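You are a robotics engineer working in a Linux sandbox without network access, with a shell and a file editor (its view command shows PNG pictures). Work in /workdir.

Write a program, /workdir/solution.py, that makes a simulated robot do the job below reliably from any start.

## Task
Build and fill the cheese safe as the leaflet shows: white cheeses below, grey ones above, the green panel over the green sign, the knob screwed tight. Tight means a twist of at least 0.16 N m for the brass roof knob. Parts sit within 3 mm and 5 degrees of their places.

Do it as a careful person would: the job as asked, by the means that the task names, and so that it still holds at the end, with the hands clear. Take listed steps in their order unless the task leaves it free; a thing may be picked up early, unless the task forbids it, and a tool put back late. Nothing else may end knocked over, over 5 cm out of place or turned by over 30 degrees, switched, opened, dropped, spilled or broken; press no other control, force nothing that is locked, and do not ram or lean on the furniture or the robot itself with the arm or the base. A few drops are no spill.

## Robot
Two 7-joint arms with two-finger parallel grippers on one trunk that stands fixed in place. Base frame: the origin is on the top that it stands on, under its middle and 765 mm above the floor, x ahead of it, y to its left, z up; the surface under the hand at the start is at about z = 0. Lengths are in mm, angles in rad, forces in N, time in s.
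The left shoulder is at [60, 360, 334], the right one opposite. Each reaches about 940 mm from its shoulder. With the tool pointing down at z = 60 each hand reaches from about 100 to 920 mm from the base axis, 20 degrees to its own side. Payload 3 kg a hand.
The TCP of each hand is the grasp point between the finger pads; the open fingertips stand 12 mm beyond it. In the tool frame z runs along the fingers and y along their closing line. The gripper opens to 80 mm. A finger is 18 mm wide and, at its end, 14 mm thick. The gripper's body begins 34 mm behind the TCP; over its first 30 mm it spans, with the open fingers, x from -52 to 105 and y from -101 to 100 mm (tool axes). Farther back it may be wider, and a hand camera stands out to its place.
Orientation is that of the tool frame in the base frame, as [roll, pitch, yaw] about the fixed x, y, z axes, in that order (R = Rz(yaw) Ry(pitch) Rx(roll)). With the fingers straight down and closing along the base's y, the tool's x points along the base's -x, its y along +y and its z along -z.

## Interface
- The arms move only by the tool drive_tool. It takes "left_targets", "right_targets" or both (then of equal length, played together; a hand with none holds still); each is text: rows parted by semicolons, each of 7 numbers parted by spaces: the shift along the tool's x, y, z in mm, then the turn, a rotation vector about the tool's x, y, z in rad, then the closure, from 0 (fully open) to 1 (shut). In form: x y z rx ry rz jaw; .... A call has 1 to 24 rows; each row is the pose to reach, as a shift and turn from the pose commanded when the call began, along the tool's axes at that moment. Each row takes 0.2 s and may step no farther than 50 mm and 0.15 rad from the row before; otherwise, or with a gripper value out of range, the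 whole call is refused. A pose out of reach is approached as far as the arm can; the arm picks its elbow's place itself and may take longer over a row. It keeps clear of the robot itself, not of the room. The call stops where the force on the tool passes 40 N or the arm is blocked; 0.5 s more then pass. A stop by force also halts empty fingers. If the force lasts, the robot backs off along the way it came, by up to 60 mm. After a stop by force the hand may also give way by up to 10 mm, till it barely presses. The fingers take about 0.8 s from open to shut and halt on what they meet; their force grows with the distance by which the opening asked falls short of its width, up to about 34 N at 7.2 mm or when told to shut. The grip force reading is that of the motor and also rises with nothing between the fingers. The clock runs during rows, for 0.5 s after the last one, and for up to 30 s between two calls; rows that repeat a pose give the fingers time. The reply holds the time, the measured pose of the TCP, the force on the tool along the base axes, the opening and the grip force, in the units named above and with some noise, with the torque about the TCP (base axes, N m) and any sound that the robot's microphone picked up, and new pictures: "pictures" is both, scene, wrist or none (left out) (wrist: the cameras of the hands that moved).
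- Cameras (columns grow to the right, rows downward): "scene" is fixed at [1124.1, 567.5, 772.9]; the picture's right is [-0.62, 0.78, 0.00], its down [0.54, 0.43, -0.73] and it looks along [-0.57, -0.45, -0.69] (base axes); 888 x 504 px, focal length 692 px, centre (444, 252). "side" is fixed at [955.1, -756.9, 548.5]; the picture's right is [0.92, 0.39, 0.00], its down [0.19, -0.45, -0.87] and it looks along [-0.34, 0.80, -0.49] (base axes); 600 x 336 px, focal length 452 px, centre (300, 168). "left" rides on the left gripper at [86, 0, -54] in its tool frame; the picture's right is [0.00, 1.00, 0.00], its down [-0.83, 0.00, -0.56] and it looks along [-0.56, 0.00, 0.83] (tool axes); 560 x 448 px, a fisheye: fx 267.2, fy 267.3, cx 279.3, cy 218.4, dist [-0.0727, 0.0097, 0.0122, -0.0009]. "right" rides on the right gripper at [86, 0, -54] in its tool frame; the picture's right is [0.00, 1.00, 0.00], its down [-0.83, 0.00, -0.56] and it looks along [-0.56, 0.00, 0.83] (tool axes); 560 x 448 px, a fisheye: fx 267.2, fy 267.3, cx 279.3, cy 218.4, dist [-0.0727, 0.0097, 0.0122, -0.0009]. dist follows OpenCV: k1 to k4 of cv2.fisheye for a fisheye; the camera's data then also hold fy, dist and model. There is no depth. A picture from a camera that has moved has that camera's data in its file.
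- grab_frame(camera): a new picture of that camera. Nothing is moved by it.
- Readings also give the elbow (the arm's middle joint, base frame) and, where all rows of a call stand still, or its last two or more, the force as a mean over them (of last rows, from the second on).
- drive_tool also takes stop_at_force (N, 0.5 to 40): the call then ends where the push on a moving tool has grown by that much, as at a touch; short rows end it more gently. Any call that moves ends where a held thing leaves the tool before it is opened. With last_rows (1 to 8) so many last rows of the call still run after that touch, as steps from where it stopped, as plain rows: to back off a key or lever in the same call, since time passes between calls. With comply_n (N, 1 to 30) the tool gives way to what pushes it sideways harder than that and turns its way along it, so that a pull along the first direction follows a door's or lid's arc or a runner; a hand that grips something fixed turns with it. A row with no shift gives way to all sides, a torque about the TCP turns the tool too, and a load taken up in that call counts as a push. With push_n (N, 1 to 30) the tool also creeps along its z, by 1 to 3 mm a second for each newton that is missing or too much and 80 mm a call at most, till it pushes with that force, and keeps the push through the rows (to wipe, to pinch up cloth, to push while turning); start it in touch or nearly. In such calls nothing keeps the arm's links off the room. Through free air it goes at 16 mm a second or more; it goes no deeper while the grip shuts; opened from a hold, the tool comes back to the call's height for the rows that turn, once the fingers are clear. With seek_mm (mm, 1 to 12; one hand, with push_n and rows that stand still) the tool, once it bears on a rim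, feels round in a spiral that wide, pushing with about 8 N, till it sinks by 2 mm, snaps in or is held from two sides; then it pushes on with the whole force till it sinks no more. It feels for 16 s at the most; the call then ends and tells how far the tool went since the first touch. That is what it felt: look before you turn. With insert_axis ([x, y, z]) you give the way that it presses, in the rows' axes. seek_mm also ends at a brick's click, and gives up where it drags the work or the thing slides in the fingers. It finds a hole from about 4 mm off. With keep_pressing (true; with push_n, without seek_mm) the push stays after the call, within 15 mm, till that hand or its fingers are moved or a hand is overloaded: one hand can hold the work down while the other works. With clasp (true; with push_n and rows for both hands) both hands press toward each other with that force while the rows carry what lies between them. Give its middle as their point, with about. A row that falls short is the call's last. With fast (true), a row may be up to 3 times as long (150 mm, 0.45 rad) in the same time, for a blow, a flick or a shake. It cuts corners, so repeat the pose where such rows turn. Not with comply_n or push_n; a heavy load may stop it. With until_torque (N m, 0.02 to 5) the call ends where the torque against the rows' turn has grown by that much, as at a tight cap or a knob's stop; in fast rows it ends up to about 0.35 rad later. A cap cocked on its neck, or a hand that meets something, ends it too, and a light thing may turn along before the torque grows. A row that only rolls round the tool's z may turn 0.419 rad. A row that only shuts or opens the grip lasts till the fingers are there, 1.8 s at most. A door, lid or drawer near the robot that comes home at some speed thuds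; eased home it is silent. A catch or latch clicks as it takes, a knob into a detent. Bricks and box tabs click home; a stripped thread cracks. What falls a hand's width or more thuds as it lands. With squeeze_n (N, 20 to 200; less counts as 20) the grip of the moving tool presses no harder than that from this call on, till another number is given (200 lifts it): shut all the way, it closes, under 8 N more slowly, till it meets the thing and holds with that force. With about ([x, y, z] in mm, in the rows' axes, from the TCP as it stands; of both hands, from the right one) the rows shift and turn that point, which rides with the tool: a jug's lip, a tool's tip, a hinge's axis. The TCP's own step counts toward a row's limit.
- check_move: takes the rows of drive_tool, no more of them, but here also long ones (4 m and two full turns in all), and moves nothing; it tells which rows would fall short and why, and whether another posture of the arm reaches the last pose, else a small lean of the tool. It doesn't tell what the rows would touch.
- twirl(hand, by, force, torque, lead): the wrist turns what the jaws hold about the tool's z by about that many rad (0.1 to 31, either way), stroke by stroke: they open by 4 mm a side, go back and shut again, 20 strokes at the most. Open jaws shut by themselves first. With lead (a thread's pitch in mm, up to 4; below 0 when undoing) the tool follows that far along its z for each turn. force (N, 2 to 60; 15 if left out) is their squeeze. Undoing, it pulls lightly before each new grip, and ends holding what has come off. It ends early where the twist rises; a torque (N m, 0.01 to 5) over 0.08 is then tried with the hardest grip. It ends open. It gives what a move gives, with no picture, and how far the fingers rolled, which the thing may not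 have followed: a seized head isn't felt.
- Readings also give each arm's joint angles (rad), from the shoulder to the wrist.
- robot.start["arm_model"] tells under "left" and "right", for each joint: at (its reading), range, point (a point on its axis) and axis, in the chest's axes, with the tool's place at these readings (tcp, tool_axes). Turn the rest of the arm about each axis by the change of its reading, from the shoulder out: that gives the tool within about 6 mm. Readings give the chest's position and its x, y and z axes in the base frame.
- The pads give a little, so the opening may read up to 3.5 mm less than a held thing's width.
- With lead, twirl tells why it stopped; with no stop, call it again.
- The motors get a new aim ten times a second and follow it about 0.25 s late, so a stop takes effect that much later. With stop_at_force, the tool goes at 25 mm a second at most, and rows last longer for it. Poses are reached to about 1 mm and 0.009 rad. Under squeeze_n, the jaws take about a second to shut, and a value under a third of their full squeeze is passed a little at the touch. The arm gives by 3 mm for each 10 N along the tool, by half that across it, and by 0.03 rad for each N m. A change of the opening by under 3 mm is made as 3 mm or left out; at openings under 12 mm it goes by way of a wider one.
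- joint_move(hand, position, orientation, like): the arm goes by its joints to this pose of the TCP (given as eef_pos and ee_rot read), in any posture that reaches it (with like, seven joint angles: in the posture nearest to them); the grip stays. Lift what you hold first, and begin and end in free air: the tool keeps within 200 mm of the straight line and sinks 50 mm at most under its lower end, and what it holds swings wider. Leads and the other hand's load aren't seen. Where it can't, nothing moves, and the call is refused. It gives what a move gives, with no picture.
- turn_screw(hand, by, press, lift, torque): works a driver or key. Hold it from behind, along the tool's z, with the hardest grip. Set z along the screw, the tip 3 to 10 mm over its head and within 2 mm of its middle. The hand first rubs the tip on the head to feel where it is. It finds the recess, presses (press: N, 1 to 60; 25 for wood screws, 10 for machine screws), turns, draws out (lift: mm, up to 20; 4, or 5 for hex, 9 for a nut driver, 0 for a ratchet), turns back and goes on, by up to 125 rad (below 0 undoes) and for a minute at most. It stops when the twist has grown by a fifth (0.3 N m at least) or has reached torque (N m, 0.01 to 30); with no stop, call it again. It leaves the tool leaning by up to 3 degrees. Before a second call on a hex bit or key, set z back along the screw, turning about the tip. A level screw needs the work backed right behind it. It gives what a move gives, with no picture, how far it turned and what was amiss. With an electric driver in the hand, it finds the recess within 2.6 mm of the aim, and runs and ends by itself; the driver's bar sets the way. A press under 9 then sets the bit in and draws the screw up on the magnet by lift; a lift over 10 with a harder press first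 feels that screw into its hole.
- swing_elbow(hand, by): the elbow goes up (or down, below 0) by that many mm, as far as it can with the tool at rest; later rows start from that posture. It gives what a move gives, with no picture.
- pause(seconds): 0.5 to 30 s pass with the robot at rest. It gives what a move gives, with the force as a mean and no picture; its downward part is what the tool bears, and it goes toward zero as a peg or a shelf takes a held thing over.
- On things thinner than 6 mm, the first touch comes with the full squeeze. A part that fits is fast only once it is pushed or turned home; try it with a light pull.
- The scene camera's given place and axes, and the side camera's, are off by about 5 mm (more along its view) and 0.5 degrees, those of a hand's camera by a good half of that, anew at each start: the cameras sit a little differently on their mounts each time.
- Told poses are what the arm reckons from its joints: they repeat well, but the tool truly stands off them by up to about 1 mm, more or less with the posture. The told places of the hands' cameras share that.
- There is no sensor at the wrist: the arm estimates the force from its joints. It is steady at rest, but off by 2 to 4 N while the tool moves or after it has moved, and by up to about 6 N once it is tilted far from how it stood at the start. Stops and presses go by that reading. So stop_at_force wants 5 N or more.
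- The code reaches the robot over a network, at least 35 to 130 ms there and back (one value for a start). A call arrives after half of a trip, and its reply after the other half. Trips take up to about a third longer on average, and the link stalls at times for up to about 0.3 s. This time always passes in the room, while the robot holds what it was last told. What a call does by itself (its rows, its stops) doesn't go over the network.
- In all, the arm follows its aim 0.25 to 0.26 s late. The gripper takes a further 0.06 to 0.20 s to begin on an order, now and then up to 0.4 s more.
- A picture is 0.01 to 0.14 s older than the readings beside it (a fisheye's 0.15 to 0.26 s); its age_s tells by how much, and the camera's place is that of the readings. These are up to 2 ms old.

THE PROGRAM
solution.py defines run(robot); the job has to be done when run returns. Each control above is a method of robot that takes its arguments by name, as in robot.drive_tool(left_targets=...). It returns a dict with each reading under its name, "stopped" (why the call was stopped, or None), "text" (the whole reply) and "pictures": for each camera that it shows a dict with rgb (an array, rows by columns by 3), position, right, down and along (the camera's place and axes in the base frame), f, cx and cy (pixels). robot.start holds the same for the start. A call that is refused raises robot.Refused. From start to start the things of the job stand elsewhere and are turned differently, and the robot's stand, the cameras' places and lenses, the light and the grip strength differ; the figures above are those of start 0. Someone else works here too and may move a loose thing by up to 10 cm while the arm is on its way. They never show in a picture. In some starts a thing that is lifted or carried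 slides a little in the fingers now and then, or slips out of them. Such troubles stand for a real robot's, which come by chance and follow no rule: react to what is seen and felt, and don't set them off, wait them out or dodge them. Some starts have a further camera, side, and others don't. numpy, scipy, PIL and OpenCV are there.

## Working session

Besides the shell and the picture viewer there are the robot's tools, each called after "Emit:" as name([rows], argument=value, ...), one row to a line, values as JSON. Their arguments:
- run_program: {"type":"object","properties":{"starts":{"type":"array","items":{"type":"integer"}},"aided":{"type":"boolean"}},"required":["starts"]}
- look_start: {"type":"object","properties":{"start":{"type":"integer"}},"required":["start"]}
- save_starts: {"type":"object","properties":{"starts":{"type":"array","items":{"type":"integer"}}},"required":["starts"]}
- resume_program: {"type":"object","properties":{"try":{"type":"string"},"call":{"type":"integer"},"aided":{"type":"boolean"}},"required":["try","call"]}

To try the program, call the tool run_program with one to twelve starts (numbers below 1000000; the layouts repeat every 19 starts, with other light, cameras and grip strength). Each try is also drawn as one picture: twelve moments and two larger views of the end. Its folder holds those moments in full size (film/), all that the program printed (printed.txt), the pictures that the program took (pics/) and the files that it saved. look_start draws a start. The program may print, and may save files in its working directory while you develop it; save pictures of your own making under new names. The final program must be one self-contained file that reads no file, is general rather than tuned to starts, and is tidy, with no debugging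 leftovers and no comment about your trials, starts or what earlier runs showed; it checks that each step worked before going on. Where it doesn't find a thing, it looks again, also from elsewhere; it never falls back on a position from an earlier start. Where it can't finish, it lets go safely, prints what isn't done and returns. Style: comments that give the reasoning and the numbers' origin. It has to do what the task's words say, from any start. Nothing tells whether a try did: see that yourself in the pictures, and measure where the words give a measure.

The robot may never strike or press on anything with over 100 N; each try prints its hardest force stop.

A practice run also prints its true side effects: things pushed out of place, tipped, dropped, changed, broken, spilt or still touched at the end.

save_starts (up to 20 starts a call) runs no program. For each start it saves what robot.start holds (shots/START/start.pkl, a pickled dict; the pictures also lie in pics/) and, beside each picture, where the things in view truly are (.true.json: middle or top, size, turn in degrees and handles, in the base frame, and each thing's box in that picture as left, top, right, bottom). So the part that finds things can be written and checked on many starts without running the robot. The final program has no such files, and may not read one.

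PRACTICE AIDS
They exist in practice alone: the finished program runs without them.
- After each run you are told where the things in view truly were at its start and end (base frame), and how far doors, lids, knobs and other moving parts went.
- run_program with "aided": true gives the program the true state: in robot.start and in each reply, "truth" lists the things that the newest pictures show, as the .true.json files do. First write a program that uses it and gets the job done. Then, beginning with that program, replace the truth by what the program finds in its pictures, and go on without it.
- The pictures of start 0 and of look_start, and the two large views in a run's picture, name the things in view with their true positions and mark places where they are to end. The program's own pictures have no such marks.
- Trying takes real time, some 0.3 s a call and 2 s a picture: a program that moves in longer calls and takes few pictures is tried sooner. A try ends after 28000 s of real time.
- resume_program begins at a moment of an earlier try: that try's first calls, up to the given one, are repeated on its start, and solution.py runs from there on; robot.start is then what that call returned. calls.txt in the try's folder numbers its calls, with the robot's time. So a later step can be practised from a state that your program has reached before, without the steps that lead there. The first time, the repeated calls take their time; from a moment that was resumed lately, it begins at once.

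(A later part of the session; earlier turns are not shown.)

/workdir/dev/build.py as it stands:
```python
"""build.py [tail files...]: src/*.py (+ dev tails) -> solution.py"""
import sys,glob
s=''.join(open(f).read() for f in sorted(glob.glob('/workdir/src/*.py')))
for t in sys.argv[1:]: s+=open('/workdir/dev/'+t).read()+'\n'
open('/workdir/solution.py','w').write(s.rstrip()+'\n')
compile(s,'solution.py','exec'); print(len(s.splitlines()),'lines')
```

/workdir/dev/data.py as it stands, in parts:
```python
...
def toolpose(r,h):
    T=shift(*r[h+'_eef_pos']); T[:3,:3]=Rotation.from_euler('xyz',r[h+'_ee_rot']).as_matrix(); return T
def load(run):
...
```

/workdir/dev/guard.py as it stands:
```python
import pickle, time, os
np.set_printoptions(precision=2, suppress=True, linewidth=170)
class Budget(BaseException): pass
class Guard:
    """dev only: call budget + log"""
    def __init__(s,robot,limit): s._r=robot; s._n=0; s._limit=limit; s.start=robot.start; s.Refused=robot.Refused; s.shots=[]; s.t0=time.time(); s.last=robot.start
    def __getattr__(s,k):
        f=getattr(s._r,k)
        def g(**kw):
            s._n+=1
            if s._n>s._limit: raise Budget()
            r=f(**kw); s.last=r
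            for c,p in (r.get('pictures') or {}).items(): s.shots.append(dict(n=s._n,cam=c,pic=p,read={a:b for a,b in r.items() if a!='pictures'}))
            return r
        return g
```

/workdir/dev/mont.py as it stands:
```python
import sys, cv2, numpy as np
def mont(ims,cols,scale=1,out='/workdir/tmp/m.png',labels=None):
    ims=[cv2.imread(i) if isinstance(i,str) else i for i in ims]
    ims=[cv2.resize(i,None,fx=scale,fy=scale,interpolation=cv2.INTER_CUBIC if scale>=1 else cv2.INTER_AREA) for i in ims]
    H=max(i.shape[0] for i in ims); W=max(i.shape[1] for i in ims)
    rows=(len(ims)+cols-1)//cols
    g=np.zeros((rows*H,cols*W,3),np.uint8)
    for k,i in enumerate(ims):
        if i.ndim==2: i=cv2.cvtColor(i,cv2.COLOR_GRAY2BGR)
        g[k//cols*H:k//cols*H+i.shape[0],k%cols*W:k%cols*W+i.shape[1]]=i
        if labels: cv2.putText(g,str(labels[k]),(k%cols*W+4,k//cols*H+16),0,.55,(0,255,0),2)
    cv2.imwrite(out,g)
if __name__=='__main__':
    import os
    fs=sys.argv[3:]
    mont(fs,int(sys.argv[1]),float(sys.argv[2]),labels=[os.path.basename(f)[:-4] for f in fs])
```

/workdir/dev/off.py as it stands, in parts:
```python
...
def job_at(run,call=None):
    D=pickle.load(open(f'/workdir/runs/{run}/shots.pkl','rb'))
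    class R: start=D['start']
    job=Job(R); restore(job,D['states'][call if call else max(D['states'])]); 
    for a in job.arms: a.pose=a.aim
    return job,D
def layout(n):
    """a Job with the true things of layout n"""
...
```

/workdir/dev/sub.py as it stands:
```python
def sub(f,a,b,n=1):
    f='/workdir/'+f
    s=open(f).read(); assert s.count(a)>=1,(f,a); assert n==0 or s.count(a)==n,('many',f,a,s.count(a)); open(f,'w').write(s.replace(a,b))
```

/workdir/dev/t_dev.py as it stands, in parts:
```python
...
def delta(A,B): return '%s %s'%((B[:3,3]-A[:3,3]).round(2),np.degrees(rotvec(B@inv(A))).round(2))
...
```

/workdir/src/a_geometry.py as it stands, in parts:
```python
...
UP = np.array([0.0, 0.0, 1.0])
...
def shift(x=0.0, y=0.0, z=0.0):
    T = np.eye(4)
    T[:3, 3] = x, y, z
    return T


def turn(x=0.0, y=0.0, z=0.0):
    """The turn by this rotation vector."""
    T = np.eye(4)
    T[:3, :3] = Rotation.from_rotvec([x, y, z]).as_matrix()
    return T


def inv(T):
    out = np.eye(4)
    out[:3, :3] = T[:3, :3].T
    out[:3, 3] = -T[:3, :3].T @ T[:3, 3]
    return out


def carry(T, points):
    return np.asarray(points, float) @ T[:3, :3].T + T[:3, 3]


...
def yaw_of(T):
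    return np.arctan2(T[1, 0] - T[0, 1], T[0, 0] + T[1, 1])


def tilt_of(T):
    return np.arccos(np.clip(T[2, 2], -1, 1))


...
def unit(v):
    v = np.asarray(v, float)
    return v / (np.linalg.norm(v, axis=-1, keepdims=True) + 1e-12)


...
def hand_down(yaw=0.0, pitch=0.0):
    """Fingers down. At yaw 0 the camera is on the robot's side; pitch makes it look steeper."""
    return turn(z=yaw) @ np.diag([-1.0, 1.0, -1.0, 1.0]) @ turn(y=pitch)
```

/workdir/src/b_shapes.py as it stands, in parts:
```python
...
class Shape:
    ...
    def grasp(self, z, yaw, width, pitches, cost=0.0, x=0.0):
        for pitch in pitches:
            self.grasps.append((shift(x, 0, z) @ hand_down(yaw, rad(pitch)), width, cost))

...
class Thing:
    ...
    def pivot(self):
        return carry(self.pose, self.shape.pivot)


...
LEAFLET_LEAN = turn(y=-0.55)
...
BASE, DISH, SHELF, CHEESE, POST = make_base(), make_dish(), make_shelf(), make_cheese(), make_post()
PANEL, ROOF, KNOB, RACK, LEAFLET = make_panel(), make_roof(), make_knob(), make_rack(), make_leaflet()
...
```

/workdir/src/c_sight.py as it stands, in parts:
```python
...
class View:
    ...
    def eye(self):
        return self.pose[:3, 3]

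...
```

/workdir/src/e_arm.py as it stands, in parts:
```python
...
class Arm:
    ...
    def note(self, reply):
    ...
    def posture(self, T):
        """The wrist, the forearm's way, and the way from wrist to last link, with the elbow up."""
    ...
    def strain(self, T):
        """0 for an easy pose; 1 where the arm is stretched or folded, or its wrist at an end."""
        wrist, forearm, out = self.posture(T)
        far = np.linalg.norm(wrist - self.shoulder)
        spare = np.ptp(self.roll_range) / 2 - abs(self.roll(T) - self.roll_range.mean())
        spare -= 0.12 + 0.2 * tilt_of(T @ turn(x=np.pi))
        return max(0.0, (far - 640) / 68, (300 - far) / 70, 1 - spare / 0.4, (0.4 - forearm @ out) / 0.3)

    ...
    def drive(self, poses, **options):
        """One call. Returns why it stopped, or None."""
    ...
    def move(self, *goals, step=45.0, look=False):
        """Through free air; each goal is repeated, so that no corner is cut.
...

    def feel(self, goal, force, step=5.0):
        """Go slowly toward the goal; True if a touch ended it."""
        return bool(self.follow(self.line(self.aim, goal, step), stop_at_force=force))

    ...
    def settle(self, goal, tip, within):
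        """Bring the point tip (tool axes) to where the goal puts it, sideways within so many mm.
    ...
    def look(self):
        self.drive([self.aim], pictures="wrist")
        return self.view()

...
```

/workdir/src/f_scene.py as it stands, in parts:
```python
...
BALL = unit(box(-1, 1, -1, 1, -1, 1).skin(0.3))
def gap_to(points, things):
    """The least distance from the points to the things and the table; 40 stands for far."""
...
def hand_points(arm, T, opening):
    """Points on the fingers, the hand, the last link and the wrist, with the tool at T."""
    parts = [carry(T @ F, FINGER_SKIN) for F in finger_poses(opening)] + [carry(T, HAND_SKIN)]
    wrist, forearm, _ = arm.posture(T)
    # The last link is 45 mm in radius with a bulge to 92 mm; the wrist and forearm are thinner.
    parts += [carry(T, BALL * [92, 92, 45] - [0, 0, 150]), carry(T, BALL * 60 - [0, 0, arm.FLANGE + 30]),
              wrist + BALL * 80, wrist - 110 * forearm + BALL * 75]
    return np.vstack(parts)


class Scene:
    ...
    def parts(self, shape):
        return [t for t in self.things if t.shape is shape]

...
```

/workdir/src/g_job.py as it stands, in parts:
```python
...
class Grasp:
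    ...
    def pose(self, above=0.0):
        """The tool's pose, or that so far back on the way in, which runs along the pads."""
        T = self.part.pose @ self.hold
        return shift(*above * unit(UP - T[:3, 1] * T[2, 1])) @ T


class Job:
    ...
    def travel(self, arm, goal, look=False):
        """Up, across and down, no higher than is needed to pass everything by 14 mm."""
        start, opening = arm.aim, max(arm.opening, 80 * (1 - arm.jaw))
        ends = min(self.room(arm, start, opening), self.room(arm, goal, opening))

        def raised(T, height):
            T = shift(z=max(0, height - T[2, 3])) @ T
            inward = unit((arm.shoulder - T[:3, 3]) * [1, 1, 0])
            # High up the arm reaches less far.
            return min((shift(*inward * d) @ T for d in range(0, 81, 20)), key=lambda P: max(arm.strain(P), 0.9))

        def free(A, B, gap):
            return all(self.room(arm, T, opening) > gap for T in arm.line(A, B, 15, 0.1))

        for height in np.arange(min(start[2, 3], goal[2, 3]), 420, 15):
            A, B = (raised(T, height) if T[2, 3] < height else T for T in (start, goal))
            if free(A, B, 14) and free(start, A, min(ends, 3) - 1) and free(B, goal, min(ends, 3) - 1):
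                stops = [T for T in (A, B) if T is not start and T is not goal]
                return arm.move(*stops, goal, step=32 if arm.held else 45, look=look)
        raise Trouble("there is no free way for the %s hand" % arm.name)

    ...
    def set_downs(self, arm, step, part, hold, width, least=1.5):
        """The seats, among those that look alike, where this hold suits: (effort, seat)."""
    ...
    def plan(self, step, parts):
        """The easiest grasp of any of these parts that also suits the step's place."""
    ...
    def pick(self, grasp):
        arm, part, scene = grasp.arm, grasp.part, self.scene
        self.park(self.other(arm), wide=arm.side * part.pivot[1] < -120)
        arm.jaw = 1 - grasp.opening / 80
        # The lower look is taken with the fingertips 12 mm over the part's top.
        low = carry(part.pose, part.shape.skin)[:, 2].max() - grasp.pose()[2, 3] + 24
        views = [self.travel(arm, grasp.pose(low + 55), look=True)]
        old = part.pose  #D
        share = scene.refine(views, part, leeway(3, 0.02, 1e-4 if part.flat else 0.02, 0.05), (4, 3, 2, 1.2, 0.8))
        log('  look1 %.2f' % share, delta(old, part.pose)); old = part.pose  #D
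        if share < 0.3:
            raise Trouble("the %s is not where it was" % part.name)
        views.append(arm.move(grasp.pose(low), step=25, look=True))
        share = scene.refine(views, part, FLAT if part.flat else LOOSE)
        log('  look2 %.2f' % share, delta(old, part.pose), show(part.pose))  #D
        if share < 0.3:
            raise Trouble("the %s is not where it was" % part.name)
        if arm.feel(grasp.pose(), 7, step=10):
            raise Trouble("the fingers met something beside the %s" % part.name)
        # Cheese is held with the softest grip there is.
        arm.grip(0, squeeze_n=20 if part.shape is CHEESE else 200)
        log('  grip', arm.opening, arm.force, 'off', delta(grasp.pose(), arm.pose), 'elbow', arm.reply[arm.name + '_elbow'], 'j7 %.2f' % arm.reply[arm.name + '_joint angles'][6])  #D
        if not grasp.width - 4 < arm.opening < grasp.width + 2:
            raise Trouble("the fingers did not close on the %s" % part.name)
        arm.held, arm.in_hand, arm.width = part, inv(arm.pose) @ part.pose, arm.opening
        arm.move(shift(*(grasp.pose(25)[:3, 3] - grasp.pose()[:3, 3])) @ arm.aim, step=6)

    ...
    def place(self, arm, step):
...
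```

```bash
cd /workdir && cat > tmp/t.py <<'E'
exec(open('/workdir/dev/off.py').read())
job,D=job_at('017_start21',101)
s=D['shots'][-1]; r=s['read']; print(r['text'][:900])
arm=job.right; T=toolpose(r,'right'); w,f,o=arm.posture(T); print('model wrist',w,'elbow',w-f*385)
m=D['start']['arm_model']['right']; print(m.keys())
def fk(q):
    M=np.eye(4); P=[]
    for p,a,d in zip(m['point'],m['axis'],np.array(q)-m['at']):
        P.append(carry(M,p)+[0,0,334]); M=M@shift(*p)@turn(*unit(a)*d)@shift(*-np.array(p))
    return np.array(P),carry(M,m['tcp'])+[0,0,334]
print(fk(r['right_joint angles']))
L=job.scene.parts(LEAFLET)[0]; print(carry(L.pose@LEAFLET_LEAN,[[0,-212,301],[0,212,301]]))
E
python tmp/t.py; python dev/mont.py 1 2.0 runs/017_start21/film/11*.png
```

```text
clock: 244.7
left_eef_pos: [298.9, 679.7, 329.6]
left_ee_rot: [3.142, 0.0, 3.14]
left_wrist_force: [-1.6, -0.6, -1.6]
left_wrist_torque: [0.11, -0.24, -0.09]
left_opening: 50.2
left_finger_force: 0.1
left_joint angles: [-2.621, 1.304, 2.072, 2.436, -1.018, 1.669, -0.089]
left_elbow: [-159.0, 568.9, 456.2]
right_eef_pos: [354.8, 312.8, 66.8]
right_ee_rot: [-3.14, -0.002, -2.897]
right_wrist_force: [0.9, -0.1, -0.4]
right_wrist_torque: [0.01, 0.21, 0.02]
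right_opening: 55.9
right_finger_force: 0.0
right_joint angles: [0.984, 0.937, 0.234, 1.351, -0.243, 0.885, 1.035]
right_elbow: [210.8, -98.0, 456.8]
right joints allow a turn about the tool's z of: [1.396, -4.887]
the right forearm leant on something, up to 10 N
chest position: [0.0, 0.1, 334.0]
chest axes: [[1.0, 0.0, 0.0], [0.0, 1.0, 0.0], [0.0, 0.0, 1.0]]
stops so far: 1
stopped in row 4 (right hand): the arm was blocked; the commanded
model wrist [319.75 232.64 274.02] elbow [201.95 -36.09 523.28]
dict_keys(['at', 'range', 'point', 'axis', 'slides', 'tcp', 'tool_axes'])
(array([[  60.  , -360.  ,  334.  ],
       [  60.  , -360.  ,  334.  ],
       [ 201.01, -147.92,  521.15],
       [ 211.4 ,  -97.77,  456.44],
       [ 329.58,  229.38,  274.13],
       [ 329.58,  229.38,  274.13],
       [ 354.5 ,  313.39,  166.83]]), array([354.26, 313.11,  66.83]))
[[ 202.3  -166.02  256.62]
 [ 201.28  257.98  256.62]]
```

View /workdir/tmp/m.png

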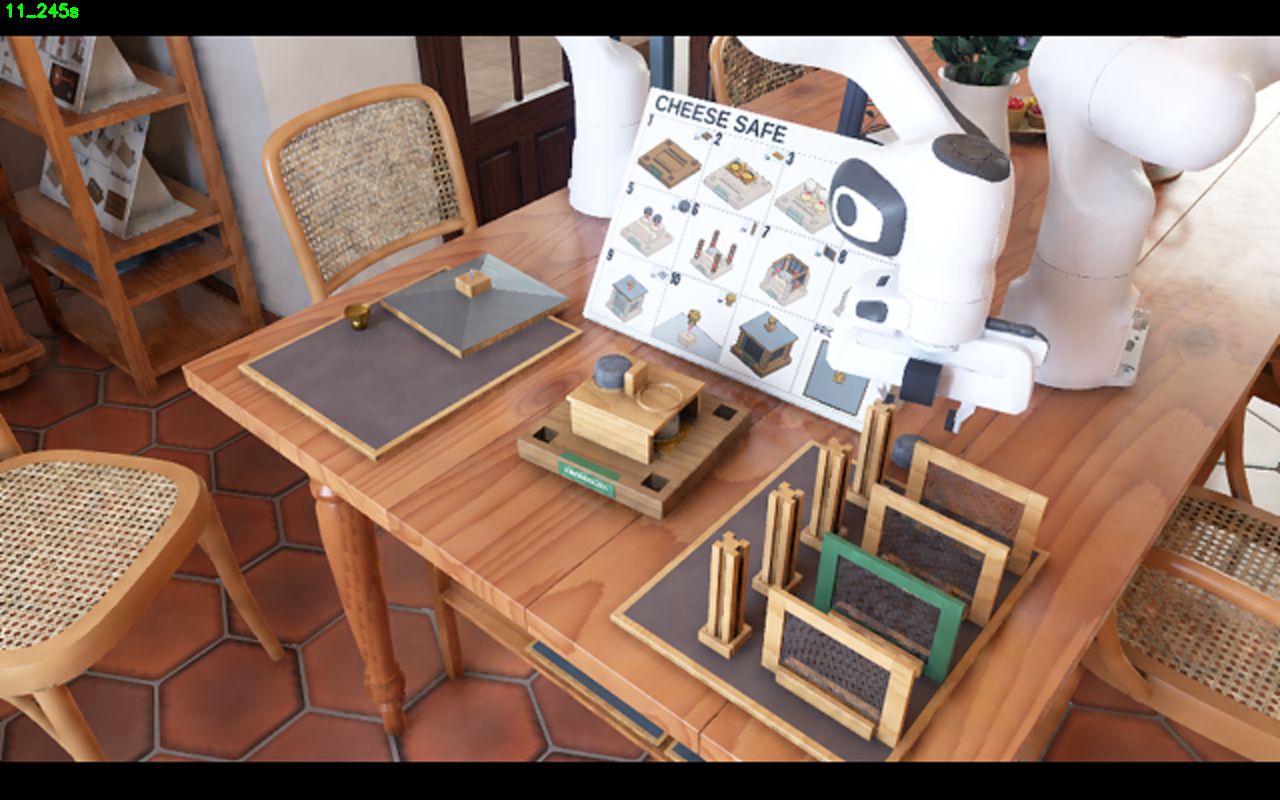

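```bash
cd /workdir && cat >> dev/off.py <<'E'
def fk(start,name,q):
    m=start['arm_model'][name]; M=np.eye(4); P=[]; A=[]
    for p,a,d in zip(m['point'],m['axis'],np.array(q)-m['at']):
        P.append(carry(M,p)+[0,0,334]); A.append(M[:3,:3]@a); M=M@shift(*p)@turn(*unit(a)*d)@shift(*-np.array(p))
    return np.array(P),np.array(A)
def swivel(sh,e,w):
    n=unit(w-sh); up=unit(UP-n*n[2]); d=unit((e-sh)-n*((e-sh)@n)); return np.degrees(np.arctan2(np.cross(up,d)@n,up@d))
E
cat > tmp/t.py <<'E'
exec(open('/workdir/dev/off.py').read())
for run in ('009_start21','014_start21','017_start21'):
    D=pickle.load(open(f'/workdir/runs/{run}/shots.pkl','rb'))
    for s in D['shots']:
        r=s['read']; o=''
        for h in('left','right'):
            P,A=fk(D['start'],h,r[h+'_joint angles']); T=toolpose(r,h)
            o+=' %s %s y%4.0f t%2.0f sw%4.0f e%s q%s|'%(h[0],T[:3,3].round().astype(int),np.degrees(yaw_of(T@inv(hand_down()))),np.degrees(tilt_of(T@turn(x=np.pi))),swivel(P[0],P[3],P[4]),P[3].round().astype(int),np.round(r[h+'_joint angles'],1)) if h==s['cam'] or run[:3]=='017' else ''
        print(s['n'],o)
E
python tmp/t.py
```

```text
2  r [623 -21 299] y  -0 t20 sw   3 e[ 278 -252  552] q[0.4 0.6 0.1 1.3 0.1 1.6 0.5]|
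4  r [462 -61 318] y  -0 t20 sw   0 e[ 143 -309  646] q[0.4 0.  0.1 2.  0.2 1.4 0.5]|
6  r [ 492 -281  269] y  -0 t20 sw   0 e[ 127 -350  654] q[ 0.2 -0.  -0.1  2.2  0.1  1.3  0.1]|
8  r [ 662 -281  268] y  -0 t20 sw  -2 e[ 270 -327  582] q[ 0.2  0.5 -0.1  1.6  0.1  1.5  0.1]|
10  l [662 341 288] y  -0 t20 sw  -2 e[266 360 588] q[-0.   0.4  0.1  1.6 -0.   1.5  0. ]|
12  l [442 381 298] y  -0 t20 sw   1 e[ 64 358 661] q[-0.1 -0.2  0.   2.4 -0.   1.4 -0. ]|
14  l [503 232 288] y  86 t20 sw   3 e[ 71 342 660] q[-0.1 -0.2  0.2  2.4  0.5  0.9  1.4]|
17  l [491  66 173] y   0 t 0 sw  -4 e[183 304 631] q[ 0.2  0.2  0.4  2.3 -0.1  0.7  0.7]|
19  l [516  88 172] y -90 t 0 sw  -7 e[199 319 627] q[-0.   0.2  0.6  2.3 -0.2  0.7 -0.9]|
21  l [538  63 172] y-180 t 0 sw -15 e[238 340 607] q[-0.2  0.4  0.8  2.2 -0.4  0.8 -2.3]|
25  r [491  64 173] y   0 t 0 sw   5 e[ 214 -246  598] q[ 0.5  0.4  0.3  2.  -0.1  0.8  0.9]|
27  r [516  41 174] y  90 t 0 sw  11 e[ 240 -273  593] q[ 0.3  0.4  0.5  2.  -0.3  0.8 -0.7]|
29  r [538  66 173] y 180 t 0 sw  22 e[ 283 -288  562] q[ 0.1  0.6  0.7  1.8 -0.5  0.9 -2.1]|
32  r [ 674 -196  123] y  -1 t 1 sw   2 e[ 287 -309  563] q[ 0.2  0.5  0.1  1.9 -0.1  0.7  0.3]|
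34  r [ 675 -196   68] y  -1 t 1 sw   2 e[ 310 -303  536] q[ 0.2  0.6  0.1  1.9 -0.1  0.6  0.3]|
40  r [518  67  75] y   5 t 0 sw   5 e[ 257 -208  545] q[ 0.6  0.6  0.1  1.9 -0.1  0.6  0.7]|
42  r [518  67  57] y   6 t 1 sw   5 e[ 264 -203  536] q[ 0.6  0.7  0.1  1.9 -0.1  0.6  0.7]|
52  r [518  67  96] y   6 t 1 sw   5 e[ 251 -214  555] q[ 0.6  0.6  0.2  1.9 -0.1  0.7  0.7]|
54  l [683 244 109] y -45 t30 sw -33 e[359 376 463] q[-0.2  1.   0.7  1.4 -0.8  1.6 -0.2]|
55  l [683 244  54] y -45 t30 sw -32 e[370 372 436] q[-0.2  1.   0.7  1.3 -0.8  1.5 -0.2]|
59  l [518  35  94] y -70 t30 sw -36 e[337 304 497] q[-0.   0.9  0.9  1.7 -0.8  1.5 -0. ]|
66  l [520  36  99] y -70 t30 sw -36 e[338 306 497] q[-0.   0.9  0.9  1.7 -0.8  1.5 -0. ]|
67  l [524 247 109] y-109 t45 sw -21 e[264 375 589] q[-0.4  0.5  0.9  2.3 -1.3  1.2 -0.5]|
68  l [523 247  54] y-109 t45 sw -25 e[301 376 554] q[-0.3  0.6  0.8  2.3 -1.4  1.2 -0.4]|
73  l [514  97  95] y  80 t45 sw -43 e[298 497 511] q[-0.8  0.9  1.1  2.4  0.1  0.3  1.4]|
77  l [514  97  99] y  80 t45 sw -43 e[295 499 513] q[-0.8  0.9  1.1  2.4  0.1  0.3  1.4]|
79  r [ 653 -337  164] y  -1 t 0 sw  -3 e[ 247 -340  601] q[ 0.2  0.4 -0.1  2.   0.1  0.7  0. ]|
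80  r [ 654 -337  108] y  -1 t 0 sw  -3 e[ 275 -337  579] q[ 0.2  0.5 -0.1  2.   0.1  0.6  0. ]|
84  r [517  67 118] y   5 t 1 sw   2 e[ 233 -210  567] q[ 0.7  0.5  0.1  1.9 -0.   0.7  0.7]|
85  r [517  66 102] y   5 t 0 sw   1 e[ 237 -204  560] q[ 0.7  0.6  0.   1.9 -0.   0.7  0.7]|
90  r [516  67 138] y   5 t 0 sw   1 e[ 225 -215  576] q[ 0.7  0.5  0.1  1.9 -0.   0.7  0.7]|
92  l [604 245 109] y -73 t45 sw -39 e[345 393 489] q[-0.3  0.9  0.9  1.7 -1.1  1.7 -0.3]|
93  l [604 246  54] y -73 t45 sw -39 e[360 387 460] q[-0.3  1.   0.8  1.7 -1.2  1.7 -0.3]|
97  l [519  36 136] y -85 t45 sw -43 e[342 279 477] q[ 0.   1.   1.   1.6 -1.   1.9 -0.2]|
101  l [519  36 142] y -85 t44 sw -43 e[340 282 483] q[ 0.   0.9  1.   1.6 -1.   1.8 -0.2]|
104  l [299 680 330] y  -0 t 0 sw -79 e[-159  569  456] q[-2.6  1.3  2.1  2.4 -1.   1.7 -0.1]| r [354 314 101] y  14 t 0 sw  11 e[ 208 -105  474] q[ 1.   0.9  0.2  1.4 -0.2  0.9  1. ]|
105  l [299 680 330] y  -0 t 0 sw -79 e[-159  569  456] q[-2.6  1.3  2.1  2.4 -1.   1.7 -0.1]| r [355 313  67] y  14 t 0 sw  11 e[211 -98 456] q[ 1.   0.9  0.2  1.4 -0.2  0.9  1. ]|
```

```bash
cd /workdir && python - <<'E'
exec(open('dev/sub.py').read())
sub('src/f_scene.py','''    wrist, forearm, _ = arm.posture(T)
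    # The last link is 45 mm in radius with a bulge to 92 mm; the wrist and forearm are thinner.
    parts += [carry(T, BALL * [92, 92, 45] - [0, 0, 150]), carry(T, BALL * 60 - [0, 0, arm.FLANGE + 30]),
              wrist + BALL * 80, wrist - 110 * forearm + BALL * 75]
''','''    # The last link is 45 mm in radius with a bulge to 92 mm.
    parts += [carry(T, BALL * [92, 92, 45] - [0, 0, 150]), carry(T, BALL * 60 - [0, 0, arm.FLANGE + 25])]
    # The forearm comes to the wrist from its left. The radii include 12 mm for the elbow's swing.
    wrist, forearm, out = arm.posture(T)
    left = np.cross(out, T[:3, 2])
    for back, aside, radius in ((0, 0, 68), (0, 82, 64), (95, 80, 55), (185, 40, 65), (270, 0, 72)):
        parts.append(wrist - back * forearm + aside * left + radius * BALL)
''')
sub('src/e_arm.py','''    def feel(self''','''    def swing(self):
        """The angle by which the elbow has strayed from its highest place."""
        line = unit(self.posture(self.pose)[0] - self.shoulder)
        elbow = self.reply[self.name + "_elbow"] - self.shoulder
        return np.arccos(np.clip(unit(np.cross(line, elbow)) @ unit(np.cross(line, UP)), -1, 1))

    def raise_elbow(self):
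        """Clearances are reckoned with the elbow up, but a leaning tool draws it aside."""
        if self.swing() > 0.25:
            was = self.swing(), self.reply['clock'], self.pose  #D
            self.note(self.robot.swing_elbow(hand=self.name, by=300))
            log('      elbow %.2f -> %.2f in %.1f s' % (was[0], self.swing(), self.reply['clock'] - was[1]), delta(was[2], self.pose), 'aim', delta(self.aim, self.pose), self.reply['stopped'], np.round(self.reply[self.name + '_joint angles'], 1))  #D

    def feel(self''')
sub('src/g_job.py','''                return arm.move(*stops, goal, step=32 if arm.held else 45, look=look)
''','''                pace = 32 if arm.held else 45
                if B is not goal:
                    arm.move(*stops, step=pace)
                    arm.raise_elbow()
                    return arm.move(goal, step=pace, look=look)
                arm.move(*stops, goal, step=pace)
                arm.raise_elbow()
                return arm.look() if look else None
''')
sub('src/e_arm.py','''        self.drive([self.aim], pictures="wrist")''','''        self.drive([self.aim] * 2, pictures="wrist")''')
E
cat > dev/allplans.py <<'E'
exec(open('/workdir/dev/off.py').read())
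log=lambda *a:None
for n in map(int,sys.argv[1:]):
    job=layout(n); t0=time.time(); row=[]
    for step in job.steps:
        parts=[t for t in job.scene.things if t.name==step.name and t.seat is None]
        g=job.plan(step,parts)
        if g is None: row.append('**%s NONE %s**'%(step.name,[p.pivot[:2] for p in parts])); p=parts[0]; seat=step.seat
        else:
            p=g.part; c,seat=min(job.set_downs(g.arm,step,p,g.hold,g.width),key=lambda o:o[0])
            things=[t for t in job.scene.things if t is not p]
            gap=min(gap_to(hand_points(g.arm,g.pose(z),g.opening),things) for z in (0,15,35,60,90))
            if p.shape is CHEESE or gap<6 or g.arm.strain(g.pose())>.5: row.append('%s:%s p%.0f g%.0f s%.1f e%.0f'%(step.name[:2],g.arm.name[0],np.degrees(tilt_of(g.pose()@turn(x=np.pi))),gap,g.arm.strain(g.pose()),c))
        p.seat=seat; p.pose=job.scene.base.pose@seat
    print(n,'%.0fs'%(time.time()-t0),' | '.join(row),flush=True)
E
(timeout 550 python dev/allplans.py 0 1 2 3 4 5 6 7 8 > tmp/a.txt 2>&1 &); timeout 550 python dev/allplans.py 9 10 11 12 13 15 16 17 18 > tmp/b.txt 2>&1; sleep 8; cat tmp/a.txt tmp/b.txt
```

```text
0 8s wh:l p0 g8 s0.0 e2 | wh:l p45 g7 s0.0 e2 | gr:l p15 g5 s0.0 e2 | gr:l p45 g6 s0.0 e2
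1 10s wh:l p45 g7 s0.0 e2 | wh:l p45 g6 s0.0 e2 | gr:l p45 g7 s0.0 e2 | gr:l p45 g7 s0.0 e2 | ro:r p0 g37 s0.7 e0 | kn:r p0 g4 s0.3 e0
2 11s wh:l p45 g7 s0.0 e2 | wh:l p45 g7 s0.1 e2 | gr:l p45 g5 s0.0 e2 | **grey cheese NONE [array([354., 313.])]**
3 11s wh:l p30 g4 s0.0 e2 | wh:l p45 g3 s0.0 e2 | gr:l p45 g7 s0.0 e2 | gr:l p45 g7 s0.4 e2 | ro:r p0 g37 s0.8 e0 | kn:r p1 g3 s0.6 e0
4 9s wh:l p15 g4 s0.2 e2 | wh:l p0 g5 s0.6 e2 | gr:l p45 g7 s0.0 e2 | gr:l p38 g5 s0.1 e2 | ro:r p0 g37 s0.8 e0
5 9s wh:l p30 g4 s0.0 e2 | wh:l p45 g7 s0.0 e2 | gr:l p30 g7 s0.0 e2 | gr:l p45 g7 s0.0 e2
6 8s wh:l p15 g7 s0.0 e2 | wh:l p45 g4 s0.0 e2 | gr:l p0 g5 s0.3 e2 | gr:l p30 g7 s0.0 e2 | pl:l p0 g40 s0.6 e0 | ro:r p0 g37 s0.8 e0 | kn:r p0 g18 s0.6 e0
7 10s wh:l p30 g4 s0.0 e2 | wh:l p45 g7 s0.0 e2 | gr:l p45 g7 s0.0 e2 | gr:l p38 g6 s0.3 e2 | ro:r p0 g35 s0.9 e0 | kn:r p0 g6 s0.5 e0
8 10s wh:l p15 g4 s0.0 e2 | wh:l p45 g7 s0.0 e2 | gr:l p45 g6 s0.0 e2 | gr:l p45 g4 s0.3 e2 | ro:r p0 g37 s0.6 e0
9 9s wh:l p38 g5 s0.0 e2 | wh:l p45 g7 s0.0 e2 | gr:l p15 g5 s0.0 e2 | gr:l p45 g7 s0.0 e2 | po:l p15 g6 s0.0 e0 | **knob NONE [array([ 530.5 , -166.48])]**
10 11s wh:l p15 g3 s0.0 e2 | wh:l p45 g2 s0.0 e2 | gr:l p45 g7 s0.0 e2 | gr:l p45 g4 s0.0 e2 | ro:r p0 g37 s0.9 e0 | kn:r p1 g3 s0.0 e0
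11 8s wh:l p15 g4 s0.0 e2 | wh:l p45 g7 s0.0 e2 | gr:l p30 g7 s0.0 e2 | gr:l p45 g6 s0.0 e2 | ro:r p0 g36 s0.7 e0
12 10s wh:l p30 g4 s0.1 e2 | wh:l p45 g7 s0.0 e2 | gr:l p45 g7 s0.0 e2 | **grey cheese NONE [array([490., 418.])]** | ro:l p0 g35 s0.6 e0
13 12s wh:l p30 g4 s0.1 e2 | wh:l p45 g7 s0.0 e2 | gr:l p45 g7 s0.3 e2 | **grey cheese NONE [array([604., 246.])]** | ro:r p0 g37 s0.9 e0
15 9s wh:l p45 g7 s0.1 e2 | wh:l p45 g6 s0.0 e2 | gr:l p45 g6 s0.0 e2 | gr:l p45 g7 s0.0 e2 | ro:r p0 g37 s0.5 e0
16 11s wh:l p45 g7 s0.0 e2 | wh:l p45 g7 s0.1 e2 | gr:l p45 g5 s0.0 e2 | gr:l p45 g2 s0.0 e2
17 10s wh:l p30 g4 s0.1 e2 | **white cheese NONE [array([524., 248.])]** | gr:l p15 g7 s0.3 e2 | gr:l p15 g2 s0.0 e2 | ro:l p0 g35 s0.9 e0 | kn:r p0 g5 s0.4 e0
18 9s wh:l p45 g7 s0.0 e2 | wh:l p45 g7 s0.1 e2 | gr:l p45 g7 s0.0 e2 | gr:l p45 g6 s0.0 e2 | ro:l p0 g35 s0.6 e0
```

```bash
cd /workdir && python - <<'E'
exec(open('dev/sub.py').read())
sub('src/g_job.py','''        if arm.feel(grasp.pose(), 7, step=10):''','''        arm.settle(grasp.pose(low - 4), np.zeros(3), 0.6)
        if arm.feel(shift(*(grasp.pose()[:3, 3] - grasp.pose(low - 4)[:3, 3])) @ arm.aim, 7, step=10):''')
E
echo '{"steps":99}' > tmp/cfg.json; python dev/build.py guard.py t_dev.py
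```

```text
1481 lines
```

Emit:
run_program(starts=[20,24,30])

```text
start 20: the program ran to its end; ended at 196 s after 89 calls; force stops 0; side effects: garde shelf is still touched; picture: runs/018_start20/film.png
truly, at the start (base frame, mm): cheese safe base middle [492.0, 5.0, 14.0], turned 86.0 degrees; goat cheese dish middle [674.0, -198.0, 26.0], turned 89.0 degrees; cheese safe shelf middle [653.0, -337.0, 48.0], turned 89.0 degrees; white goat cheese middle [697.0, 249.0, 19.0], turned 92.0 degrees; white goat cheese middle [537.0, 244.0, 19.0], turned 92.0 degrees; ash goat cheese middle [617.0, 247.0, 19.0], turned 92.0 degrees; ash goat cheese middle [292.0, 391.0, 11.0], turned 98.0 degrees; grooved corner post middle [695.0, 309.0, 66.0], turned 92.0 degrees; grooved corner post middle [615.0, 307.0, 66.0], turned 92.0 degrees; grooved corner post middle [535.0, 304.0, 66.0], turned 92.0 degrees; grooved corner post middle [456.0, 302.0, 66.0], turned 92.0 degrees; plain gauze panel middle [452.0, 406.0, 55.0], turned 92.0 degrees; plain gauze panel middle [532.0, 408.0, 55.0], turned 92.0 degrees; plain gauze panel middle [692.0, 413.0, 55.0], turned 92.0 degrees; green gauze panel middle [612.0, 411.0, 55.0], turned 92.0 degrees; cheese safe roof middle [471.0, -344.0, 36.0], turned 76.0 degrees
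truly, at the end (base frame, mm): cheese safe base middle [492.0, 5.0, 14.0], turned 86.0 degrees; goat cheese dish middle [491.0, 5.0, 41.0], turned 85.0 degrees; cheese safe shelf middle [660.0, -308.0, 47.0], turned 88.0 degrees; white goat cheese middle [494.0, 34.0, 42.0], turned -78.0 degrees; white goat cheese middle [488.0, -25.0, 42.0], turned 87.0 degrees; ash goat cheese middle [617.0, 247.0, 19.0], turned 92.0 degrees; ash goat cheese middle [292.0, 391.0, 11.0], turned 98.0 degrees; grooved corner post middle [695.0, 309.0, 66.0], turned 92.0 degrees; grooved corner post middle [615.0, 307.0, 66.0], turned 92.0 degrees; grooved corner post middle [535.0, 304.0, 66.0], turned 92.0 degrees; grooved corner post middle [456.0, 302.0, 66.0], turned 92.0 degrees; plain gauze panel middle [452.0, 406.0, 55.0], turned 92.0 degrees; plain gauze panel middle [532.0, 408.0, 55.0], turned 92.0 degrees; plain gauze panel middle [692.0, 413.0, 55.0], turned 92.0 degrees; green gauze panel middle [612.0, 411.0, 55.0], turned 92.0 degrees; cheese safe roof middle [471.0, -344.0, 36.0], turned 76.0 degrees
 30.5] yaw -105.0 tilt 45.0', 'roll 0.52', 'open', 56) cost 6.7
  look1 0.88 [ 0.01 -0.66 -0.  ] [-0.  0.  0.]
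  look2 0.89 [ 0.13 -0.01 -0.  ] [-0.  0.  0.] [537.4 243.8   8. ] yaw 0.0 tilt 0.0
  grip 38.4 [-0.6 -0.2  1.5] off [-0.05  0.3  -0.2 ] [-0.06 -0.13 -0.05] elbow [301.0, 317.0, 549.9] j7 -0.41
      elbow 0.40 -> 0.16 in 1.3 s [0.3 0.4 0.2] [-0.03 -0.08 -0.08] aim [-0.15  1.34 -1.43] [ 0.16 -0.24 -0.13] None [ 0.7  0.7  0.2  1.7 -0.8  1.4 -0.5]
  held 0.71 [ 0.38 -0.08 -0.  ] [0.22 0.3  0.  ] free [ 0.28 -0.15 -0.9 ] [0.72 0.25 0.  ]
  safe 0.81 [-0.25 -0.25  0.44] [ 0.01 -0.25  0.01] z 0.29 tilt 0.16
  settled [-0.49 -0.1   6.24] [0.15 0.03 0.05]
    to 0.3: h -0.1 False [0.  0.7 0.7] [-0.6  -0.5  -0.06] [ 
  safe 0.80 [ 0.12  0.01 -0.32] [ 0.02 -0.06 -0.07] z -0.04 tilt 0.22
  check 0.92 [-0.43 -0.34 -1.37] [ 0.29 -0.15  0.  ]
=== step 2 white cheese call 65 t 146 real 137
plan white cheese ('left', '[697.3 249.5   8. ] yaw 0.0 tilt 0.0', 'hand', '[697.3 249.5  30.5] yaw -90.0 tilt 45.0', 'roll 0.74', 'open', 56) cost 6.9
  look1 0.89 [ 0.25 -0.47 -0.  ] [-0. -0.  0.]
  look2 0.91 [ 0.05  0.04 -0.  ] [-0. -0.  0.] [697.6 249.    8. ] yaw 0.0 tilt 0.0
  grip 38.4 [-0.5  0.6 -0.4] off [-0.47  0.16 -0.1 ] [0.21 0.06 0.18] elbow [344.1, 256.0, 458.1] j7 -0.73
      elbow 0.28 -> 0.20 in 1.1 s [-0.1 -0.2 -0.1] [ 0.    0.   -0.06] aim [-0.67  0.78 -1.34] [ 0.48  0.11 -0.28] None [0.1 0.4 0.5 2.3 1.7 0.4 0.6]
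  held 0.70 [-0.06  0.08 -0.  ] [ 0.13 -0.2  -0.  ] free [-0.04  0.2  -1.08] [-0.63  0.   -0.  ]
  safe 0.76 [-0.81  1.12  0.07] [-0.17 -0.06  0.29] z 0.03 tilt 0.29
  settled [0.79 0.01 5.81] [ 0.23  0.08 -0.26]
    to 0.3: h 0.3 False [0.7 0.6 1.2] [0.39 0.01 0.31] [ -0.
  safe 0.73 [-0.03 -0.18 -0.17] [-0.06  0.18 -0.14] z -0.13 tilt 0.19
  check 0.92 [ 0.63  0.12 -1.09] [-0.04  0.14 -0.  ]
=== step 3 shelf call 82 t 182 real 174
plan shelf ('right', '[ 653.1 -337.6    8. ] yaw 88.8 tilt 0.0', 'hand', '[ 653.1 -337.6   79.5] yaw -1.2 tilt 0.0', 'roll 0.06', 'open', 28) cost 0.3
  look1 0.71 [ 0.48 -0.09  0.  ] [ 0.    0.   -0.01]
  look2 0.42 [0.02 0.03 0.  ] [-0.   -0.    0.07] [ 653.6 -337.6    8. ] yaw 88.8 tilt 0.0
      stop: stopped in row 2 (right hand): the force on the tool changed by as much as was asked; the commanded pose now lies on the row's line, as far along as t short [-0.55  0.48 20.54] [-0.32  0.12 -0.11] F [0.4 0.2 0.1] T [0.0, -0.04, -0.08] 
TROUBLE Trouble('the fingers met something beside the shelf') call 89
real 185
.

start 24: the program ran to its end; ended at 791 s after 355 calls; force stops 0; side effects: none; picture: runs/018_start24/film.png
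truly, at the start (base frame, mm): cheese safe base middle [539.0, 35.0, 14.0], turned 67.0 degrees; goat cheese dish middle [624.0, -198.0, 26.0], turned 89.0 degrees; cheese safe shelf middle [603.0, -337.0, 48.0], turned 89.0 degrees; white goat cheese middle [640.0, 245.0, 19.0], turned 90.0 degrees; white goat cheese middle [480.0, 244.0, 19.0], turned 90.0 degrees; ash goat cheese middle [580.0, 244.0, 19.0], turned -156.0 degrees; ash goat cheese middle [358.0, 224.0, 19.0], turned 65.0 degrees; grooved corner post middle [639.0, 305.0, 66.0], turned 90.0 degrees; grooved corner post middle [559.0, 304.0, 66.0], turned 90.0 degrees; grooved corner post middle [479.0, 304.0, 66.0], turned 90.0 degrees; grooved corner post middle [399.0, 303.0, 66.0], turned 90.0 degrees; plain gauze panel middle [398.0, 407.0, 55.0], turned 90.0 degrees; plain gauze panel middle [478.0, 408.0, 55.0], turned 90.0 degrees; plain gauze panel middle [638.0, 409.0, 55.0], turned 90.0 degrees; green gauze panel middle [558.0, 408.0, 55.0], turned 90.0 degrees; cheese safe roof middle [378.0, -292.0, 36.0], turned -112.0 degrees
truly, at the end (base frame, mm): cheese safe base middle [539.0, 35.0, 14.0], turned 67.0 degrees; goat cheese dish middle [540.0, 36.0, 41.0], turned 67.0 degrees; cheese safe shelf middle [539.0, 36.0, 63.0], turned 67.0 degrees; white goat cheese middle [527.0, 8.0, 42.0], turned 37.0 degrees; white goat cheese middle [551.0, 63.0, 42.0], turned -113.0 degrees; ash goat cheese middle [551.0, 64.0, 85.0], turned -165.0 degrees; ash goat cheese middle [528.0, 8.0, 85.0], turned 12.0 degrees; grooved corner post middle [576.0, -56.0, 66.0], turned 67.0 degrees; grooved corner post middle [631.0, 72.0, 66.0], turned 67.0 degrees; grooved corner post middle [502.0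, 127.0, 66.0], turned 66.0 degrees; grooved corner post middle [447.0, -1.0, 66.0], turned 67.0 degrees; plain gauze panel middle [511.0, -29.0, 75.0], turned -23.0 degrees; plain gauze panel middle [475.0, 63.0, 75.0], turned 67.0 degrees; plain gauze panel middle [567.0, 100.0, 75.0], turned -23.0 degrees; green gauze panel middle [603.0, 8.0, 75.0], turned 67.0 degrees; cheese safe roof middle [539.0, 35.0, 144.0], turned -114.0 degrees
 -2. ] [0.16 0.44 1.88] [0.24
      stop: stopped in row 6 (left hand): the force on the tool changed by as much as was asked; the commanded pose now lies on the row's line, as far along as th short [ 0.73 -0.28  2.27] [ 0.15 -0.19  0.08] F [-1.7 -1.3  0.5] T [0.13, -0.36, 0.02] 
    to -4.0: h -1.6 True [-1.7 -1.3  0.5] [ 1.11  0.38 -1.62] [ 
  safe 0.75 [ 0.97  0.05 -1.12] [-0.15 -0.02 -0.05] z -0.49 tilt 0.10
  check 0.76 [-0.01 -0.02 -0.05] [-0.04 -0.04  0.01]
=== step 15 knob call 331 t 679 real 766
plan knob ('right', '[ 535.  -163.7    8. ] yaw 26.0 tilt 0.0', 'hand', '[ 535.  -163.7   31. ] yaw 71.0 tilt 0.0', 'roll -0.85', 'open', 45.7) cost 0.5
  look1 0.73 [ 0.1  -0.02  0.  ] [ 0.    0.   -3.66]
  look2 0.73 [-0.03  0.07  0.  ] [ 0.    0.   -1.23] [ 535.  -163.7    8. ] yaw 21.1 tilt 0.0
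  grip 29.0 [ 1.2 -0.4  1.5] off [0.47 0.37 0.1 ] [-0.14 -0.04  0.08] elbow [271.9, -291.9, 572.9] j7 -0.66
  held 0.65 [0.38 0.06 0.  ] [-0.27  0.33 -0.03] free [-0.29 -1.61  2.18] [ 1.   -0.17 -0.03]
  safe 0.83 [-1.27  0.03  0.18] [0.2  0.1  0.01] z -0.31 tilt 0.12
  held 0.63 [-0.12  0.26  0.  ] [ 0.4   0.28 -0.15] free [-0.53 -0.93  1.39] [ 1.03 -0.05 -0.66]
  safe 0.80 [ 0.19  0.4  -0.09] [ 0.08 -0.06  0.02] z -0.41 tilt 0.21
  settled [-0.37  0.04 15.61] [-0.07  0.07 -0.09]
    to 10.0: h 10.5 False [ 0.8 -0.2  1.6] [-0.57  0.24 10.51] [ 
      stop: stopped in row 2 (right hand): the force on the tool changed by as much as was asked; the commanded pose now lies on the row's line, as far along as t short [1.41 0.52 3.57] [-0.07  0.07 -0.15] F [-0.3 -0.8  2.8] T [-0.01, 0.02, 0.04] 
    to 3.0: h 6.6 True [-0.3 -0.8  2.8] [-0.17  0.24  6.61] [ 
clock: 783.2
left_eef_pos: [429.6, 419.4, 300.1]
left_ee_rot: [3.14, -0.004, 3.14]
left_wrist_force: [-1.6, -0.8, -0.4]
left_mean force: [-1.61, -0.56, -0.35]
left_wrist_torque: [0.05, -0.21, 0.06]
left_opening: 45.8
left_finger_force: 0.0
left_joint angles: [-0.145, -0.499, -0.014, 2.655, -0.01, 0.988, -0.154]
left_elbow: [-18.0, 349.8, 651.1]
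right_eef_pos: [539.2, 35.7, 186.0]
right_ee_rot: [-3.14, 0.012, 2.044]
right_wrist_force: [-0.8, -1.3, 2.2]
right_mean force: [-0.68, -1.11, 2.18]
right [539.2  35.7 186. ] [-0.8 -1.3  2.2]
  safe 0.67 [-0.49 -1.05 -0.12] [-0.23 -0.15 -0.72] z -0.53 tilt 0.18
  check 0.72 [-0.04 -0.59  3.96] [-0.76  0.5   4.89]
      elbow 0.25 -> 0.17 in 1.1 s [ 0.4  0.3 -0.1] [-0.11  0.    0.  ] aim [-1.4  0.4 -1.1] [ 0.09  0.06 -0.21] None [ 0.2 -0.5 -0.3  2.7 -0.2  1.  -0. ]
real 935
.

start 30: the program ran to its end; ended at 203 s after 98 calls; force stops 0; side effects: garde cheese is still touched; picture: runs/018_start30/film.png
truly, at the start (base frame, mm): cheese safe base middle [553.0, 27.0, 14.0], turned 81.0 degrees; goat cheese dish middle [674.0, -198.0, 26.0], turned 89.0 degrees; cheese safe shelf middle [653.0, -337.0, 48.0], turned 89.0 degrees; white goat cheese middle [704.0, 241.0, 19.0], turned 42.0 degrees; white goat cheese middle [524.0, 248.0, 19.0], turned 89.0 degrees; ash goat cheese middle [604.0, 246.0, 19.0], turned 89.0 degrees; ash goat cheese middle [407.0, 234.0, 19.0], turned -133.0 degrees; grooved corner post middle [685.0, 304.0, 66.0], turned 89.0 degrees; grooved corner post middle [605.0, 306.0, 66.0], turned 89.0 degrees; grooved corner post middle [525.0, 308.0, 66.0], turned 89.0 degrees; grooved corner post middle [445.0, 309.0, 66.0], turned 89.0 degrees; plain gauze panel middle [447.0, 413.0, 55.0], turned 89.0 degrees; plain gauze panel middle [527.0, 412.0, 55.0], turned 89.0 degrees; plain gauze panel middle [687.0, 408.0, 55.0], turned 89.0 degrees; green gauze panel middle [607.0, 410.0, 55.0], turned 89.0 degrees; cheese safe roof middle [465.0, -333.0, 35.0], turned -85.0 degrees
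truly, at the end (base frame, mm): cheese safe base middle [553.0, 27.0, 14.0], turned 81.0 degrees; goat cheese dish middle [553.0, 27.0, 41.0], turned 80.0 degrees; cheese safe shelf middle [653.0, -337.0, 48.0], turned 89.0 degrees; white goat cheese middle [548.0, -2.0, 42.0], turned -13.0 degrees; white goat cheese middle [559.0, 57.0, 46.0], turned -102.0 degrees; ash goat cheese middle [604.0, 246.0, 19.0], turned 89.0 degrees; ash goat cheese middle [407.0, 234.0, 19.0], turned -133.0 degrees; grooved corner post middle [685.0, 304.0, 66.0], turned 89.0 degrees; grooved corner post middle [605.0, 306.0, 66.0], turned 89.0 degrees; grooved corner post middle [525.0, 308.0, 66.0], turned 89.0 degrees; grooved corner post middle [445.0, 309.0, 66.0], turned 89.0 degrees; plain gauze panel middle [447.0, 413.0, 55.0], turned 89.0 degrees; plain gauze panel middle [527.0, 412.0, 55.0], turned 89.0 degrees; plain gauze panel middle [687.0, 408.0, 55.0], turned 89.0 degrees; green gauze panel middle [607.0, 410.0, 55.0], turned 89.0 degrees; cheese safe roof middle [465.0, -333.0, 36.0], turned -85.0 degrees
 elbow [356.0, 335.1, 468.8] j7 -0.15
      elbow 0.30 -> 0.19 in 1.2 s [ 0.  -0.3  0.3] [ 0.01 -0.11 -0.03] aim [ 0.05  0.36 -0.4 ] [0.02 0.1  0.  ] None [ 0.4  0.6  0.3  1.8 -0.4  1.  -0.5]
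  held 0.88 [ 0.81 -0.2  -0.  ] [-0.31 -0.2   0.  ] free [ 0.89 -0.2   0.02] [-0.43 -0.72  0.01]
  safe 0.78 [0.51 0.03 0.38] [ 0.06 -0.01 -0.07] z -0.06 tilt 0.06
  settled [0.13 0.38 5.86] [-0.04 -0.29  0.23]
    to 0.3: h 0.5 False [-1.3 -0.3  0.6] [0.03 0.42 0.46] [   0
  safe 0.76 [-0.    0.27 -0.12] [ 0.07 -0.03  0.04] z -0.18 tilt 0.10
  check 0.86 [-0.28  0.77  0.13] [0.22 0.42 0.  ]
=== step 2 white cheese call 75 t 160 real 153
plan white cheese ('left', '[523.4 248.2   8. ] yaw 0.0 tilt 0.0', 'hand', '[523.4 248.2  30.5] yaw -105.0 tilt 45.0', 'roll 0.50', 'open', 56) cost 6.7
  look1 0.93 [ 0.85 -0.07 -0.  ] [-0.  0.  0.]
  look2 0.88 [ 0.16 -0.36 -0.  ] [-0.  0. -0.] [524.4 247.8   8. ] yaw 0.0 tilt 0.0
  grip 38.4 [-1.  1.  4.] off [ 0.14 -0.1   0.2 ] [-0.07  0.04  0.18] elbow [274.0, 267.2, 563.2] j7 -0.45
  held 0.50 [-0.34 -1.6  -0.  ] [-0.63  1.02  0.01] free [-0.77 -0.77 -2.48] [-1.8   0.69  0.03]
  safe 0.75 [-0.58 -0.22  0.44] [-0.34 -0.09  0.05] z 0.26 tilt 0.25
  settled [-0.67  0.22  6.54] [ 0.36 -0.03  0.02]
      stop: stopped in row 4 (left hand): the force on the tool changed by as much as was asked; the commanded pose now lies on the row's line, as far along as th short [-0.28 -0.02  1.88] [ 0.4   0.05 -0.06] F [0.4 1.  4.6] T [0.03, -0.08, -0.12] 
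    to 0.3: h 2.1 True [0.4 1.  4.6] [-0.3   0.13  2.14] [ 
  held 0.42 [-0.59  0.75 -0.01] [0.37 0.25 0.  ] free [-0.34  1.28 -2.48] [-0.07 -0.36 -0.  ]
  safe 0.70 [-0.02  0.01 -0.18] [ 0.04 -0.01 -0.02] z 0.08 tilt 0.22
  blocked at [-0.98  0.9   2.29] [ 0.73  0.31 -0.04]
  settled [-0.31 -0.14  6.81] [-0.36 -0.13  0.05]
    to 0.3: h 2.5 False [-0.8 -0.8  7. ] [ 0.24 -0.19  2.51] [-
  held 0.54 [-0.61  0.48 -0.01] [ 0.36 -0.46  0.  ] free [ 0.1   0.49 -2.5 ] [-0.75 -0.2  -0.  ]
  safe 0.70 [ 0.42 -0.03  0.05] [-0.    0.02 -0.02] z 0.12 tilt 0.22
  blocked at [-0.71  0.31  2.45] [ 0.12 -0.49  0.03]
  settled [-0.13 -0.33  6.26] [-0.24 -0.19  0.03]
    to 0.3: h 2.3 False [-1.7  1.1  6.8] [0.65 0.11 2.26] [-0.3
  held 0.50 [ 0.16  0.06 -0.01] [-0.07  0.27 -0.  ] free [ 0.92  0.14 -2.43] [-0.42 -0.65  0.  ]
  safe 0.72 [ 0.01  0.05 -0.09] [-0.01 -0.01  0.04] z 0.03 tilt 0.22
  blocked at [0.96 0.09 2.34] [-0.25  0.07  0.04]
TROUBLE Trouble('the white cheese does not go in') call 98
real 203
.
```

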